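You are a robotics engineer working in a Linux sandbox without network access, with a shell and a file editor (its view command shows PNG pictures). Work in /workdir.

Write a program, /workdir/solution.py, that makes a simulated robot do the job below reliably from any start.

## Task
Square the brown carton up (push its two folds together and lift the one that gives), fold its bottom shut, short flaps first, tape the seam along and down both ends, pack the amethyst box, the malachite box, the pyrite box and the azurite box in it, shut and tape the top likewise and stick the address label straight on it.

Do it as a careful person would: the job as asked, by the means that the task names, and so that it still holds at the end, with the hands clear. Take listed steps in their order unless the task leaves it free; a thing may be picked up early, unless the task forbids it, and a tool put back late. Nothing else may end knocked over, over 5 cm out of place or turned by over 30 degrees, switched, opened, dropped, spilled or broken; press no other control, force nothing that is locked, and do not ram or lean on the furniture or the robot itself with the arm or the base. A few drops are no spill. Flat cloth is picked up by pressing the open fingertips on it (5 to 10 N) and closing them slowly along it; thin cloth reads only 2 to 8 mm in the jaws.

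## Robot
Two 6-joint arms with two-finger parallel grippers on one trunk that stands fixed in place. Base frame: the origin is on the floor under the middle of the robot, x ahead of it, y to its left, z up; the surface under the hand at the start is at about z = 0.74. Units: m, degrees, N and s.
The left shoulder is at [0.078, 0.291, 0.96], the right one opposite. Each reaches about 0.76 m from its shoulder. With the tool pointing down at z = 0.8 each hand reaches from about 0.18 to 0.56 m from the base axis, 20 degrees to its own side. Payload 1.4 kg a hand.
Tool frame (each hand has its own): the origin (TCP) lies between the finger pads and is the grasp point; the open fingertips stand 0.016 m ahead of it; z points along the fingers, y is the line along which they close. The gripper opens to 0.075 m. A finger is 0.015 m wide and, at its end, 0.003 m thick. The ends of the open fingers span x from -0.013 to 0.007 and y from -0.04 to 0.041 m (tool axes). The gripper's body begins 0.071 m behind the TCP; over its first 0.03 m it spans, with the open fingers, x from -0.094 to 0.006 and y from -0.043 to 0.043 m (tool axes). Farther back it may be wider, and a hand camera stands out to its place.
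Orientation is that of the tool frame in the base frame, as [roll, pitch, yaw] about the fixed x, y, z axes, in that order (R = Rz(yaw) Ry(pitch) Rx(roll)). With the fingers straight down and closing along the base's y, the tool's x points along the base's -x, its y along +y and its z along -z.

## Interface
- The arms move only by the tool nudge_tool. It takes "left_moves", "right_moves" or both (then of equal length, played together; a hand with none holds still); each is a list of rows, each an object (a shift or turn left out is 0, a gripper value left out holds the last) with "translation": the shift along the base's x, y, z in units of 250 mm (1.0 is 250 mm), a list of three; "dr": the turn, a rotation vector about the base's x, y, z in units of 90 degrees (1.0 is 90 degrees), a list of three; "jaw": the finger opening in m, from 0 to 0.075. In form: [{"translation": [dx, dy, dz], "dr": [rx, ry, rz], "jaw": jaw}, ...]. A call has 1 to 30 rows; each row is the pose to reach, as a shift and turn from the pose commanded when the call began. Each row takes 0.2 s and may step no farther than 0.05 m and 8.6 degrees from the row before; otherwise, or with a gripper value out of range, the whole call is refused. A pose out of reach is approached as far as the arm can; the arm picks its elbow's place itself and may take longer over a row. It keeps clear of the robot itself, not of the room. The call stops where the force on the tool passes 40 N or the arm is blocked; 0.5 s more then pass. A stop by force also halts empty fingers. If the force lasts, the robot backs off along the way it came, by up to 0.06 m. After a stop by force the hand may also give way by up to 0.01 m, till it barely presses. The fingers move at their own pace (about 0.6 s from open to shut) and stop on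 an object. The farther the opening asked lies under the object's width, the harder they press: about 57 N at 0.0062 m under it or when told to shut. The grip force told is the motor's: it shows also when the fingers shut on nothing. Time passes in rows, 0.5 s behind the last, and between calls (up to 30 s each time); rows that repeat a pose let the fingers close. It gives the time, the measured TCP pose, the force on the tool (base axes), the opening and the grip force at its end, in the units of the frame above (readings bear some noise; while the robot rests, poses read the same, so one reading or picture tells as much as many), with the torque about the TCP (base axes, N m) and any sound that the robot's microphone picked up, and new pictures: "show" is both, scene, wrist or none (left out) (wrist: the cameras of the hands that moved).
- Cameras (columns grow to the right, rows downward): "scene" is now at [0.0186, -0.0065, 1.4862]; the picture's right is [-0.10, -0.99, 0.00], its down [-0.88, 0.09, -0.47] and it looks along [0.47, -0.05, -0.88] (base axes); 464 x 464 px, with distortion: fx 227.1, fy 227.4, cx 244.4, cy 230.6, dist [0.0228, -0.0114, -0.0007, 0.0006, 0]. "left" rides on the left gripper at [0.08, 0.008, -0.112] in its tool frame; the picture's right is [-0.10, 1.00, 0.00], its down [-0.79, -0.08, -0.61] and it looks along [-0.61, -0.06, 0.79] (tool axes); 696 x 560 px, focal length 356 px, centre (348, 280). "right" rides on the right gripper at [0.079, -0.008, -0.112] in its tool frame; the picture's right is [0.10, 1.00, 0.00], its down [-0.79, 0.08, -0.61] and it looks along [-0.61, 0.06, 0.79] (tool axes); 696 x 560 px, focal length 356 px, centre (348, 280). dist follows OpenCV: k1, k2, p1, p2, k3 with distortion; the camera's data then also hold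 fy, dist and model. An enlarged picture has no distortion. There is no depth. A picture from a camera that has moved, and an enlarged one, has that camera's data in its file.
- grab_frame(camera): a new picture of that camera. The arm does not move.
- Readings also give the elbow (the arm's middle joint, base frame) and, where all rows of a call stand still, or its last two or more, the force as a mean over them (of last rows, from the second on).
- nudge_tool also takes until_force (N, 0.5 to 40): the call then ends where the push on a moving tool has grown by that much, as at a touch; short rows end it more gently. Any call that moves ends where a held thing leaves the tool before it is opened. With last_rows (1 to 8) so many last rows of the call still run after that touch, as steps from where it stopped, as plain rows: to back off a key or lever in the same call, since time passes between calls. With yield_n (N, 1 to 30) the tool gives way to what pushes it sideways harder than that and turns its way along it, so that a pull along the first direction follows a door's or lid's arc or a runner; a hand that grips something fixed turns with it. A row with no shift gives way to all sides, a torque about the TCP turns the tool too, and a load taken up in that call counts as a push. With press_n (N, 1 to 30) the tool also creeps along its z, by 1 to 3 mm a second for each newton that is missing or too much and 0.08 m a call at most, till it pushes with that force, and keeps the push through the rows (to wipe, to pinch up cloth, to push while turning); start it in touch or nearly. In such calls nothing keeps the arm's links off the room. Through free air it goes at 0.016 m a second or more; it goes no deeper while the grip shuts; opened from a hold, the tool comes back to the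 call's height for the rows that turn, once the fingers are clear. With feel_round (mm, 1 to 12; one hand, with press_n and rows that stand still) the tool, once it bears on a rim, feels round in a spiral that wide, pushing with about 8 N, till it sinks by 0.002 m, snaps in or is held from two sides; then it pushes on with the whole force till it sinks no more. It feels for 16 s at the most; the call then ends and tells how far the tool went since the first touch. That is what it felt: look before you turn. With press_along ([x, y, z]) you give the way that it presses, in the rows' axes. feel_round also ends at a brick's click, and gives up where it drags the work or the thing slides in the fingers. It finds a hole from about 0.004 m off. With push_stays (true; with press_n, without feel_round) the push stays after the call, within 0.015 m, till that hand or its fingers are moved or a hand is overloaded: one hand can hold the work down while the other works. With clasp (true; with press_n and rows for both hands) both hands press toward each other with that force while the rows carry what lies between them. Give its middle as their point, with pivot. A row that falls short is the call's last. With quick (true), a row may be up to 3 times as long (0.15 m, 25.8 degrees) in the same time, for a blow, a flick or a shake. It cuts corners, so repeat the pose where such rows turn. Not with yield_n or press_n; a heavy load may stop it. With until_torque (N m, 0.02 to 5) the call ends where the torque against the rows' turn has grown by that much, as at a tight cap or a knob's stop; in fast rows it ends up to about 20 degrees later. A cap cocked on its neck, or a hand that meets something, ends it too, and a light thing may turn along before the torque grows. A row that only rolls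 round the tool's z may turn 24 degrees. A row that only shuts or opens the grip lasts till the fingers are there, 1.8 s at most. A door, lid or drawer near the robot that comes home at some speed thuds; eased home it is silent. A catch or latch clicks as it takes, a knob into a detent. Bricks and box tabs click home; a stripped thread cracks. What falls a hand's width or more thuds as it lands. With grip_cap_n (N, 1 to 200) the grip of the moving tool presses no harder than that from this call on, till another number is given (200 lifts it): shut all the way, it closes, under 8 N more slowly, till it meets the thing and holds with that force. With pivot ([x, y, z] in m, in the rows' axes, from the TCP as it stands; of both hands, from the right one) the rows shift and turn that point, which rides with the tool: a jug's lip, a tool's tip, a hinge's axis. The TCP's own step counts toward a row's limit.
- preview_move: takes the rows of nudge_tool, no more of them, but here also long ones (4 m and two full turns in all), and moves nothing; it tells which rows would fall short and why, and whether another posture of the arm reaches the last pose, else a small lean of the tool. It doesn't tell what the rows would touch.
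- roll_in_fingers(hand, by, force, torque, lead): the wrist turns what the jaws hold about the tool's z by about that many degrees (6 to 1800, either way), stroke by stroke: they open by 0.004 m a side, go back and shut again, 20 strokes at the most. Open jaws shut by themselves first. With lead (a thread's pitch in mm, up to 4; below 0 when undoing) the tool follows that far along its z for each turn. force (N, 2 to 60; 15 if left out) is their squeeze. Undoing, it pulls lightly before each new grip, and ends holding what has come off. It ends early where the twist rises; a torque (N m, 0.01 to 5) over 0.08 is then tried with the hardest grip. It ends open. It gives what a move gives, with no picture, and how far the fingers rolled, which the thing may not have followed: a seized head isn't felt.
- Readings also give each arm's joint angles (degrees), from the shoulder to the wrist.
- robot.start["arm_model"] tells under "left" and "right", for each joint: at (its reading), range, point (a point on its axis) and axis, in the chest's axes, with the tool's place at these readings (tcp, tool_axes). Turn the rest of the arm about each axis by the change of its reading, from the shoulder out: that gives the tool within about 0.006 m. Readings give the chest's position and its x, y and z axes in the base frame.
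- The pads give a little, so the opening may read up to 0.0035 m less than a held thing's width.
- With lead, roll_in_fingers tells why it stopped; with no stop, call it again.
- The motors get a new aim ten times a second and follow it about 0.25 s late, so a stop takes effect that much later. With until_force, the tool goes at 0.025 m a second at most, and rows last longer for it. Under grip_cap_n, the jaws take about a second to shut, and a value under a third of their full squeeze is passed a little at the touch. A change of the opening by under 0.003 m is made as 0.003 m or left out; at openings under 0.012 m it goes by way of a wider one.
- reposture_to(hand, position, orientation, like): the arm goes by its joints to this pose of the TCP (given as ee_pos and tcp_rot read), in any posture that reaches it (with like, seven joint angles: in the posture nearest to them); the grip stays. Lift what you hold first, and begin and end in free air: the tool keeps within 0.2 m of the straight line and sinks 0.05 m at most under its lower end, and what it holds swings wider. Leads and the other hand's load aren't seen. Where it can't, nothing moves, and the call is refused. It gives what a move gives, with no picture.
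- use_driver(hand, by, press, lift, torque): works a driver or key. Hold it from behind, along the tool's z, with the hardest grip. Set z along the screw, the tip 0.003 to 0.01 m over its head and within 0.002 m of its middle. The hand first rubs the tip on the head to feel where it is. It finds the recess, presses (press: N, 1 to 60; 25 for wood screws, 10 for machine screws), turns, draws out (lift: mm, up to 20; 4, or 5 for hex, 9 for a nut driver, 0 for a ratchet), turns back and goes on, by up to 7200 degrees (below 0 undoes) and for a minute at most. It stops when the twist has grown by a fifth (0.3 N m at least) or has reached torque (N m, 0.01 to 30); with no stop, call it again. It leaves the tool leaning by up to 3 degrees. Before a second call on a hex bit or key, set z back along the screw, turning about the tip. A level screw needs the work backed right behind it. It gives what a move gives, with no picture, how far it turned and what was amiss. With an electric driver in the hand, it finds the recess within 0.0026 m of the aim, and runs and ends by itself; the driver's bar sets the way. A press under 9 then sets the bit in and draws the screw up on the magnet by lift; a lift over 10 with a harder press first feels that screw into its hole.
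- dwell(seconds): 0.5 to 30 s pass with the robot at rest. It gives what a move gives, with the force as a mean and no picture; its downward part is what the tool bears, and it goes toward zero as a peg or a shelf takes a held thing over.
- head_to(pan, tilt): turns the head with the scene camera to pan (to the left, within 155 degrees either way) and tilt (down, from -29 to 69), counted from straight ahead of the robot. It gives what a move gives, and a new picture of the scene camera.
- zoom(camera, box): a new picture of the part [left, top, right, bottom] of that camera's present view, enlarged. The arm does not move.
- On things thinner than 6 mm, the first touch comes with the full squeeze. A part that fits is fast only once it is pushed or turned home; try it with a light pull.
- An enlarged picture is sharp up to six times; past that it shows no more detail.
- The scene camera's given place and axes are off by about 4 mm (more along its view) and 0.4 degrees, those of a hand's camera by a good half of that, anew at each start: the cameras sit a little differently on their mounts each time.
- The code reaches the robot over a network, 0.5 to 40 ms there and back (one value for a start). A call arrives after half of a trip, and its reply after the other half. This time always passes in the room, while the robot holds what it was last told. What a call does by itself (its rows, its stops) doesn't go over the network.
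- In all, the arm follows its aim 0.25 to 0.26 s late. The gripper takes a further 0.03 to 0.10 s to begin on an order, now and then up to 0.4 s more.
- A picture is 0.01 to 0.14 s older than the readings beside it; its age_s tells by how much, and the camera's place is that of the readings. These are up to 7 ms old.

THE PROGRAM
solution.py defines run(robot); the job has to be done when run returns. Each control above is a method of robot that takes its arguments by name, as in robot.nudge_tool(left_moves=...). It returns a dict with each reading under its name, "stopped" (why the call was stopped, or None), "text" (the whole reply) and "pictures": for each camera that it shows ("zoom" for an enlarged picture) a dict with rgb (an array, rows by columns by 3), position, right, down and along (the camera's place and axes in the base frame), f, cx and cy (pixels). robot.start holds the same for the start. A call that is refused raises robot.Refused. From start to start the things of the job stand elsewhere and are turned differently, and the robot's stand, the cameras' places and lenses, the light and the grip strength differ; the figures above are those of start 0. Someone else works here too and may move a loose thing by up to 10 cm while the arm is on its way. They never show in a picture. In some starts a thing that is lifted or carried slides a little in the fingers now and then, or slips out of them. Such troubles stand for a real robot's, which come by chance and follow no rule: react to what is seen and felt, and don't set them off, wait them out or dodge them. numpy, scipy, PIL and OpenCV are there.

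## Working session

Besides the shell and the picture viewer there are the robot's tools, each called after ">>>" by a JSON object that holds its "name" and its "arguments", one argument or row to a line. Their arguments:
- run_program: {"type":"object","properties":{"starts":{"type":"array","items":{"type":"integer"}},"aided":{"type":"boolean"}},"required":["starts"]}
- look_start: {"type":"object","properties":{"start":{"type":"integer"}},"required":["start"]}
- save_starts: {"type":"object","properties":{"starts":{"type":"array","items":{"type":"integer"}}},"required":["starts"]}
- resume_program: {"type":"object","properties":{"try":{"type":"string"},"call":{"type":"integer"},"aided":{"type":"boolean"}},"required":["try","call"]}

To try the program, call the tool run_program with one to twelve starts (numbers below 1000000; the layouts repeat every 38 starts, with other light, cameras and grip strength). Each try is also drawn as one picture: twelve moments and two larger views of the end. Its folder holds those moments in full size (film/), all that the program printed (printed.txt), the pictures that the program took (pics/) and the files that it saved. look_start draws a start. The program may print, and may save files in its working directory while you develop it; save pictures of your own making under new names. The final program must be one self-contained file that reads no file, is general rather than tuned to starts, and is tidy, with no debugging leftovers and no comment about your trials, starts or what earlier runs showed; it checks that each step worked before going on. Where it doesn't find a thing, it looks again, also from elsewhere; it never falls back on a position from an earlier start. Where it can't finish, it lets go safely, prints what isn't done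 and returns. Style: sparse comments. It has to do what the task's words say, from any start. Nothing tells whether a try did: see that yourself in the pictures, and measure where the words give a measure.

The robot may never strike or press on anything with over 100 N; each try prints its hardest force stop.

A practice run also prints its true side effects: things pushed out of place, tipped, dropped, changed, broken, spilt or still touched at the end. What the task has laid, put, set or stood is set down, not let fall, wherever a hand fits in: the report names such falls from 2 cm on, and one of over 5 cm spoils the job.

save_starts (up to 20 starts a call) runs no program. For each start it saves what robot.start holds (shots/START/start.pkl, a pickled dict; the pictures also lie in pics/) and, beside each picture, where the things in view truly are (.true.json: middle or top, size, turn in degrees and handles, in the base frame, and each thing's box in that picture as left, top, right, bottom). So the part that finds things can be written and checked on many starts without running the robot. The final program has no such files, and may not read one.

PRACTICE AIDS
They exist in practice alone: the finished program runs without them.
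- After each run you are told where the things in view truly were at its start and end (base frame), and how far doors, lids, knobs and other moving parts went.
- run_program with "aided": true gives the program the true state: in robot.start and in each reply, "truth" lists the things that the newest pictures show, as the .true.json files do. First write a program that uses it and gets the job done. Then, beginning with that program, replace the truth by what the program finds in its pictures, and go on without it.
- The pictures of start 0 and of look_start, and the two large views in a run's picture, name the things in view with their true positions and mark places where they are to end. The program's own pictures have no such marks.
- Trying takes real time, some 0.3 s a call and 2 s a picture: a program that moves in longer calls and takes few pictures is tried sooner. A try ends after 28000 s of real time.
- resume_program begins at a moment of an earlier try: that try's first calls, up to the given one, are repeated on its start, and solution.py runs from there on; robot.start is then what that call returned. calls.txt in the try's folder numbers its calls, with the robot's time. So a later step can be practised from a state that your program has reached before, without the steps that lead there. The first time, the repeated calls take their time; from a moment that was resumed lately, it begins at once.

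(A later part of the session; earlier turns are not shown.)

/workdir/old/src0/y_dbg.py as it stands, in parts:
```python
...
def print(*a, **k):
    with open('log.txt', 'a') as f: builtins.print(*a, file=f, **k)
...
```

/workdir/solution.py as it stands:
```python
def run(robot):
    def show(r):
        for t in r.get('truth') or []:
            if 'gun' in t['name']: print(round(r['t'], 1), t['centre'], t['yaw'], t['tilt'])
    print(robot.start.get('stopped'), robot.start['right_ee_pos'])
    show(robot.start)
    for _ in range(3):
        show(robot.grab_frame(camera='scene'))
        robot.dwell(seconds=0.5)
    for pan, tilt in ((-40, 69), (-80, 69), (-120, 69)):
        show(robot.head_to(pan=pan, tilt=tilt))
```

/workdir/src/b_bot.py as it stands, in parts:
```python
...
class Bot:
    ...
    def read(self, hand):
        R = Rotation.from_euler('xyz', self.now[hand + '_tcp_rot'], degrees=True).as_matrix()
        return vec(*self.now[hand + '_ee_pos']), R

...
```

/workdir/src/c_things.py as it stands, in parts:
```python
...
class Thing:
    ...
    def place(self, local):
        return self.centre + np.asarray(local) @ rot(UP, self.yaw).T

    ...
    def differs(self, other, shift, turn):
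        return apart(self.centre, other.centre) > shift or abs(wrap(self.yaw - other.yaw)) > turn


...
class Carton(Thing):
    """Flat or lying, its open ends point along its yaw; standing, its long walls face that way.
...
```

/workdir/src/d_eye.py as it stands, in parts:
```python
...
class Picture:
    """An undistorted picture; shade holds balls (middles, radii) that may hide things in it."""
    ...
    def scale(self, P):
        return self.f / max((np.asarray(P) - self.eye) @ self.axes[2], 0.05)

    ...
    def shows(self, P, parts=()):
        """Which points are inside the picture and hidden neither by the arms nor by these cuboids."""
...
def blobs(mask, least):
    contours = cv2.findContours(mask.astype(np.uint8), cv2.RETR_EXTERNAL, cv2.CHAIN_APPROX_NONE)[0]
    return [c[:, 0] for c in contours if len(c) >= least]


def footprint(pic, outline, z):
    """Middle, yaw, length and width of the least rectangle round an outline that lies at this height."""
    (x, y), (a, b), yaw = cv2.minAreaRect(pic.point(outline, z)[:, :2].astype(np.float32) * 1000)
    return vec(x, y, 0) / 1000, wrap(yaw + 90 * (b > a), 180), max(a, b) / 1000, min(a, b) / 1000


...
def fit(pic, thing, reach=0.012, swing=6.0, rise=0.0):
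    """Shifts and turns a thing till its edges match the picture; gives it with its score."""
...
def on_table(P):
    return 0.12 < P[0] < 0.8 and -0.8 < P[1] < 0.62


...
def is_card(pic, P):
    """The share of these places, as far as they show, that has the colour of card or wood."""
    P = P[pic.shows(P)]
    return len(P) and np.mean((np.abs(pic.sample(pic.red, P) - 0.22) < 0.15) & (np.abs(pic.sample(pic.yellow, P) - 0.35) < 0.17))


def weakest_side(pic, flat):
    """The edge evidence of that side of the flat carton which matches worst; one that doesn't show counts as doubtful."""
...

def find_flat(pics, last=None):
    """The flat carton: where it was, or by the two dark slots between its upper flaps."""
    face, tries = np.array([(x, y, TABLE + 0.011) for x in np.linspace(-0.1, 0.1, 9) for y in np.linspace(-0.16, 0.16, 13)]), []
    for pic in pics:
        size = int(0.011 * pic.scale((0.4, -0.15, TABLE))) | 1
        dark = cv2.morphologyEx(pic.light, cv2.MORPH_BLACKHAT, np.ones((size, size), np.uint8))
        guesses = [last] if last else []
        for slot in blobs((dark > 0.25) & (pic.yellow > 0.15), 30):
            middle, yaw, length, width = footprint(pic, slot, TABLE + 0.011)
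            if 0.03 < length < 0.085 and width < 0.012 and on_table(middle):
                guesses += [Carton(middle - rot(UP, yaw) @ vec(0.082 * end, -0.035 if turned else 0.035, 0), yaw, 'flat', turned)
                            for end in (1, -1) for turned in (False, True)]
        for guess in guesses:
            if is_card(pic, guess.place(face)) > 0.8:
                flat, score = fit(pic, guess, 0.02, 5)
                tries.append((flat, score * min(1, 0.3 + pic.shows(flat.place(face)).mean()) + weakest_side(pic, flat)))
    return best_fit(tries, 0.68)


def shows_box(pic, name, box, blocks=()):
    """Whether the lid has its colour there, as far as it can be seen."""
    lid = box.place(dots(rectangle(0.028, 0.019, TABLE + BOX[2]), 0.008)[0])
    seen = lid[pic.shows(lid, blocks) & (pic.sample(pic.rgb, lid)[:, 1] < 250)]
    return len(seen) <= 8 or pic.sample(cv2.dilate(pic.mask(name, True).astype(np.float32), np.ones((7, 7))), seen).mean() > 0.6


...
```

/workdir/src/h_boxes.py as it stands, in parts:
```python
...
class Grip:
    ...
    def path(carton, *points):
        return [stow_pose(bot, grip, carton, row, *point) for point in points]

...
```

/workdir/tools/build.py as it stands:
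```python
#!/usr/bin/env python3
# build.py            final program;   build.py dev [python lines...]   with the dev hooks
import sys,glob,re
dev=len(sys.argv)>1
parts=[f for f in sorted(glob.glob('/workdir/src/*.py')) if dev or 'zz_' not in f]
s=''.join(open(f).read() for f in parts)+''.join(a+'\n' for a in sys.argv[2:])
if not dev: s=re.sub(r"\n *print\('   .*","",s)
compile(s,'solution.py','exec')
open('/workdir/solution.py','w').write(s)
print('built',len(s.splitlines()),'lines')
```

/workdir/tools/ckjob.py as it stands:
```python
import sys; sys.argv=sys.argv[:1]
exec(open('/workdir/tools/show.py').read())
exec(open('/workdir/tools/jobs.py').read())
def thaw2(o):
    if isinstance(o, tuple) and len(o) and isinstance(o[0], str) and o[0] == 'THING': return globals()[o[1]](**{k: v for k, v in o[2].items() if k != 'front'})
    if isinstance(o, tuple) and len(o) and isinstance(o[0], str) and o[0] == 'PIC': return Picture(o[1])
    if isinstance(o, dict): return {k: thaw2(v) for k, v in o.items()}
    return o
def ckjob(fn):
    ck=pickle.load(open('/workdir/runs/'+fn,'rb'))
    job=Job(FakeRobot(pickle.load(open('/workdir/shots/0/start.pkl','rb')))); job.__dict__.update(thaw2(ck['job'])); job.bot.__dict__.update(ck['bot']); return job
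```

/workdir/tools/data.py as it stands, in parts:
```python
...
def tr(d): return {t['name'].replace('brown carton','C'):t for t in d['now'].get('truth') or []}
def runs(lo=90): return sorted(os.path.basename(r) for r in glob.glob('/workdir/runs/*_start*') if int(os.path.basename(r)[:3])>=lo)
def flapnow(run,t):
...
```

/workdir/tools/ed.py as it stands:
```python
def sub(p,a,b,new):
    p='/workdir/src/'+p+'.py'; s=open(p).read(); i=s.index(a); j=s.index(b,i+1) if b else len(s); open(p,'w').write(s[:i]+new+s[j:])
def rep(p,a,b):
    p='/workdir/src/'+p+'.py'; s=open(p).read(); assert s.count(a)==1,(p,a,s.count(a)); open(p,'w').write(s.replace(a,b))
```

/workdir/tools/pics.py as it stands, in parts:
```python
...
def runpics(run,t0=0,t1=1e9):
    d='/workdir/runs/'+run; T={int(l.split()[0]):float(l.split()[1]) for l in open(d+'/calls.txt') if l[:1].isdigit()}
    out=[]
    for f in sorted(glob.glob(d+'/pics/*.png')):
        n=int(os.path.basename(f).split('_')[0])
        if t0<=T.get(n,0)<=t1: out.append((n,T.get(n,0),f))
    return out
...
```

View /tmp/m.png

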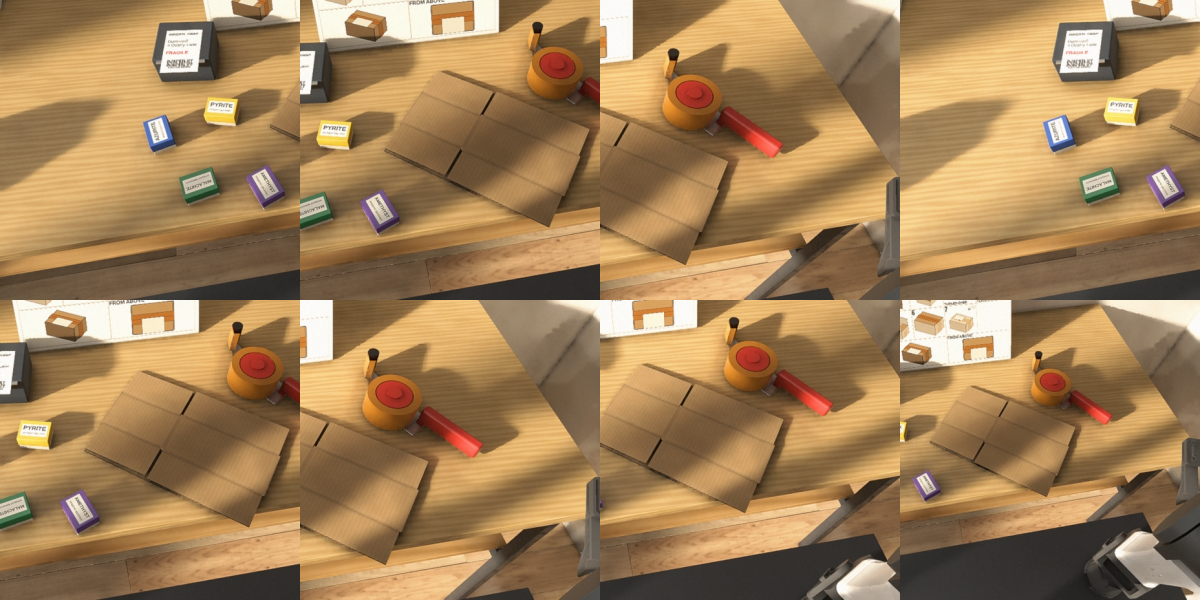

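```bash
cd /workdir && sed -n 178,198p src/d_eye.py; cat > /tmp/t4.py <<'E'
exec(open('/workdir/tools/ckjob.py').read())
import json,glob,os
def load(f):
    j=json.load(open(f[:-4]+'.json')); j['rgb']=np.ascontiguousarray(cv2.imread(f)[:,:,::-1]); return j
d='/workdir/runs/122_start236/pics/'
face = np.array([(x, y, TABLE + 0.011) for x in np.linspace(-0.1, 0.1, 9) for y in np.linspace(-0.16, 0.16, 13)])
for n in ('005','016'):
    pic=Picture(load(d+n+'_zoom.png'))
    size = int(0.011 * pic.scale((0.4, -0.15, TABLE))) | 1
    dark = cv2.morphologyEx(pic.light, cv2.MORPH_BLACKHAT, np.ones((size, size), np.uint8))
    for slot in blobs((dark > 0.25) & (pic.yellow > 0.15), 30):
        middle, yaw, length, width = footprint(pic, slot, TABLE + 0.011)
        if on_table(middle) and length>0.02 and middle[1]<0 and middle[0]<0.62: print(n,middle.round(3),round(yaw),round(length,3),round(width,4))
    for g in (Carton(vec(0.461,-0.228,0),-39,'flat',False),Carton(vec(0.375,-0.336,0),-38,'flat',True)):
        flat,score=fit(pic,g,0.02,5); print('  ',g.turned,round(is_card(pic,g.place(face)),2),round(score,2),round(weakest_side(pic,flat),2),pic.shows(flat.place(face)).mean())
E
python3 /tmp/t4.py; ls tools; ls shots | wc -l
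```

```text
        steps.append(np.linalg.norm(change, axis=2).min(axis=0))
    return next((x - 0.01 for x, step in zip(xs, np.max(steps, axis=0)) if step > 0.12), xs[-1])


def is_card(pic, P):
    """The share of these places, as far as they show, that has the colour of card or wood."""
    P = P[pic.shows(P)]
    return len(P) and np.mean((np.abs(pic.sample(pic.red, P) - 0.22) < 0.15) & (np.abs(pic.sample(pic.yellow, P) - 0.35) < 0.17))


def weakest_side(pic, flat):
    """The edge evidence of that side of the flat carton which matches worst; one that doesn't show counts as doubtful."""
    scores = []
    for side in rectangle(0.118, 0.1765, TABLE + 0.008):
        points, ways = dots([side], 0.008)
        seen, turn = pic.shows(flat.place(points)), rot(UP, flat.yaw)
        shifts = np.outer(np.arange(-0.004, 0.0045, 0.001), np.cross(turn @ ways[0], UP))
        scores.append(evidence(pic, flat.place(points[seen]), ways[seen] @ turn.T, 0.001, shifts).max() if seen.sum() > 6 else 0.25)
    return min(scores)


005 [ 0.309 -0.33   0.   ] -46 0.045 0.0075
005 [ 0.391 -0.15   0.   ] 8 0.106 0.0562
005 [ 0.432 -0.072  0.   ] 52 0.126 0.009
005 [ 0.383 -0.392  0.   ] -36 0.139 0.0101
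005 [ 0.554 -0.472  0.   ] -67 0.053 0.0302
005 [ 0.596 -0.231  0.   ] 23 0.142 0.0669
   False 1.0 0.59 0.38 1.0
   True 1.0 0.58 0.25 0.7521367521367521
016 [ 0.364 -0.155  0.   ] 52 0.074 0.0064
016 [ 0.435 -0.067  0.   ] 52 0.087 0.0081
016 [ 0.419 -0.149  0.   ] -39 0.068 0.0065
016 [ 0.546 -0.25   0.   ] -38 0.066 0.0064
016 [ 0.619 -0.219  0.   ] 53 0.11 0.0112
   False 1.0 0.63 0.25 0.8717948717948718
   True 1.0 0.71 0.25 0.47863247863247865
build.py
ck.py
ckjob.py
data.py
dry.py
ed.py
edges.pkl
ends.py
final.py
guncases.pkl
gundry.py
guns.pkl
jobs.py
kin.py
last.sh
layouts.py
logs.sh
mont.py
mv.sh
ov.sh
pics.py
rect.py
show.py
show.sh
vis.py
38
```

```bash
cd /workdir && python3 - <<'E'
exec(open('tools/ed.py').read())
rep('d_eye', """        guesses = [last] if last else []
        for slot in blobs((dark > 0.25) & (pic.yellow > 0.15), 30):
            middle, yaw, length, width = footprint(pic, slot, TABLE + 0.011)
            if 0.03 < length < 0.085 and width < 0.012 and on_table(middle):
                guesses += [Carton(middle - rot(UP, yaw) @ vec(0.082 * end, -0.035 if turned else 0.035, 0), yaw, 'flat', turned)
                            for end in (1, -1) for turned in (False, True)]
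""", """        guesses = [last] if last else []
        for slot in (blob for least in (0.25, 0.5, 0.8) for blob in blobs((dark > least) & (pic.yellow > 0.15), 30)):
            middle, yaw, length, width = footprint(pic, slot, TABLE + 0.011)
            if 0.03 < length < 0.085 and width < 0.012 and on_table(middle):
                for end, turned in itertools.product((1, -1), (False, True)):
                    guess = Carton(middle - rot(UP, yaw) @ vec(0.082 * end, -0.035 if turned else 0.035, 0), yaw, 'flat', turned)
                    if all(guess.differs(other, 0.006, 2) for other in guesses if other.turned == turned):
                        guesses.append(guess)
""")
E
cat > tools/flats.py <<'E'
import sys; OLD=len(sys.argv)>1
exec(open('/workdir/tools/ckjob.py').read())
import json,glob,os,re,time
if OLD:
    s=open('/workdir/old/src9/d_eye.py').read(); exec(s[s.index('def find_flat'):s.index('def shows_box')])
def load(f):
    j=json.load(open(f[:-4]+'.json')); j['rgb']=np.ascontiguousarray(cv2.imread(f)[:,:,::-1]); return j
seen={}; res={}
for d in sorted(glob.glob('/workdir/runs/*_start*'),key=lambda d:-int(os.path.basename(d).split('_')[0])):
    s=int(d.split('start')[1]); fs=[d+f'/pics/00{i}_zoom.png' for i in (4,5,6)]
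    if s in seen or not all(map(os.path.exists,fs)) or int(os.path.basename(d).split('_')[0])<80 or 'head_to' not in open(d+'/calls.txt').read()[:60]: continue
    seen[s]=d; pics=[Picture(load(f)) for f in fs]; t=time.time(); c=find_flat(pics)
    res[s]=c and (tuple((c.centre[:2]*1000).round()),round(c.yaw),c.turned,round(time.time()-t,1))
pickle.dump(res,open(f'/tmp/flats{OLD}.pkl','wb')); print(len(res))
E
(python3 tools/flats.py old &  python3 tools/flats.py; wait); python3 - <<'E'
import pickle,numpy as np
a,b=(pickle.load(open(f'/tmp/flats{k}.pkl','rb')) for k in (True,False))
for s in sorted(a,key=lambda s:s%38):
    if (a[s] is None)!=(b[s] is None) or a[s] and (np.abs(np.subtract(a[s][0],b[s][0])).max()>4 or a[s][2]!=b[s][2]) or a[s] is None: print(s,s%38,a[s],b[s])
print(np.mean([v[3] for v in a.values() if v]),np.mean([v[3] for v in b.values() if v]))
by={}
for s,v in b.items(): by.setdefault(s%38,[]).append(v)
for k,v in sorted(by.items()):
    P=np.array([x[0] for x in v if x])
    if len(P) and np.ptp(P,axis=0).max()>25: print('spread',k,v)
E
```

```text
94
94
236 8 ((np.float64(374.0), np.float64(-336.0)), -39, True, 0.4) ((np.float64(461.0), np.float64(-227.0)), -39, False, 0.6)
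0.45425531914893613 0.6095744680851064
```

```bash
cd /workdir && python3 tools/build.py dev "LAST=99"
```

```text
built 2687 lines
```

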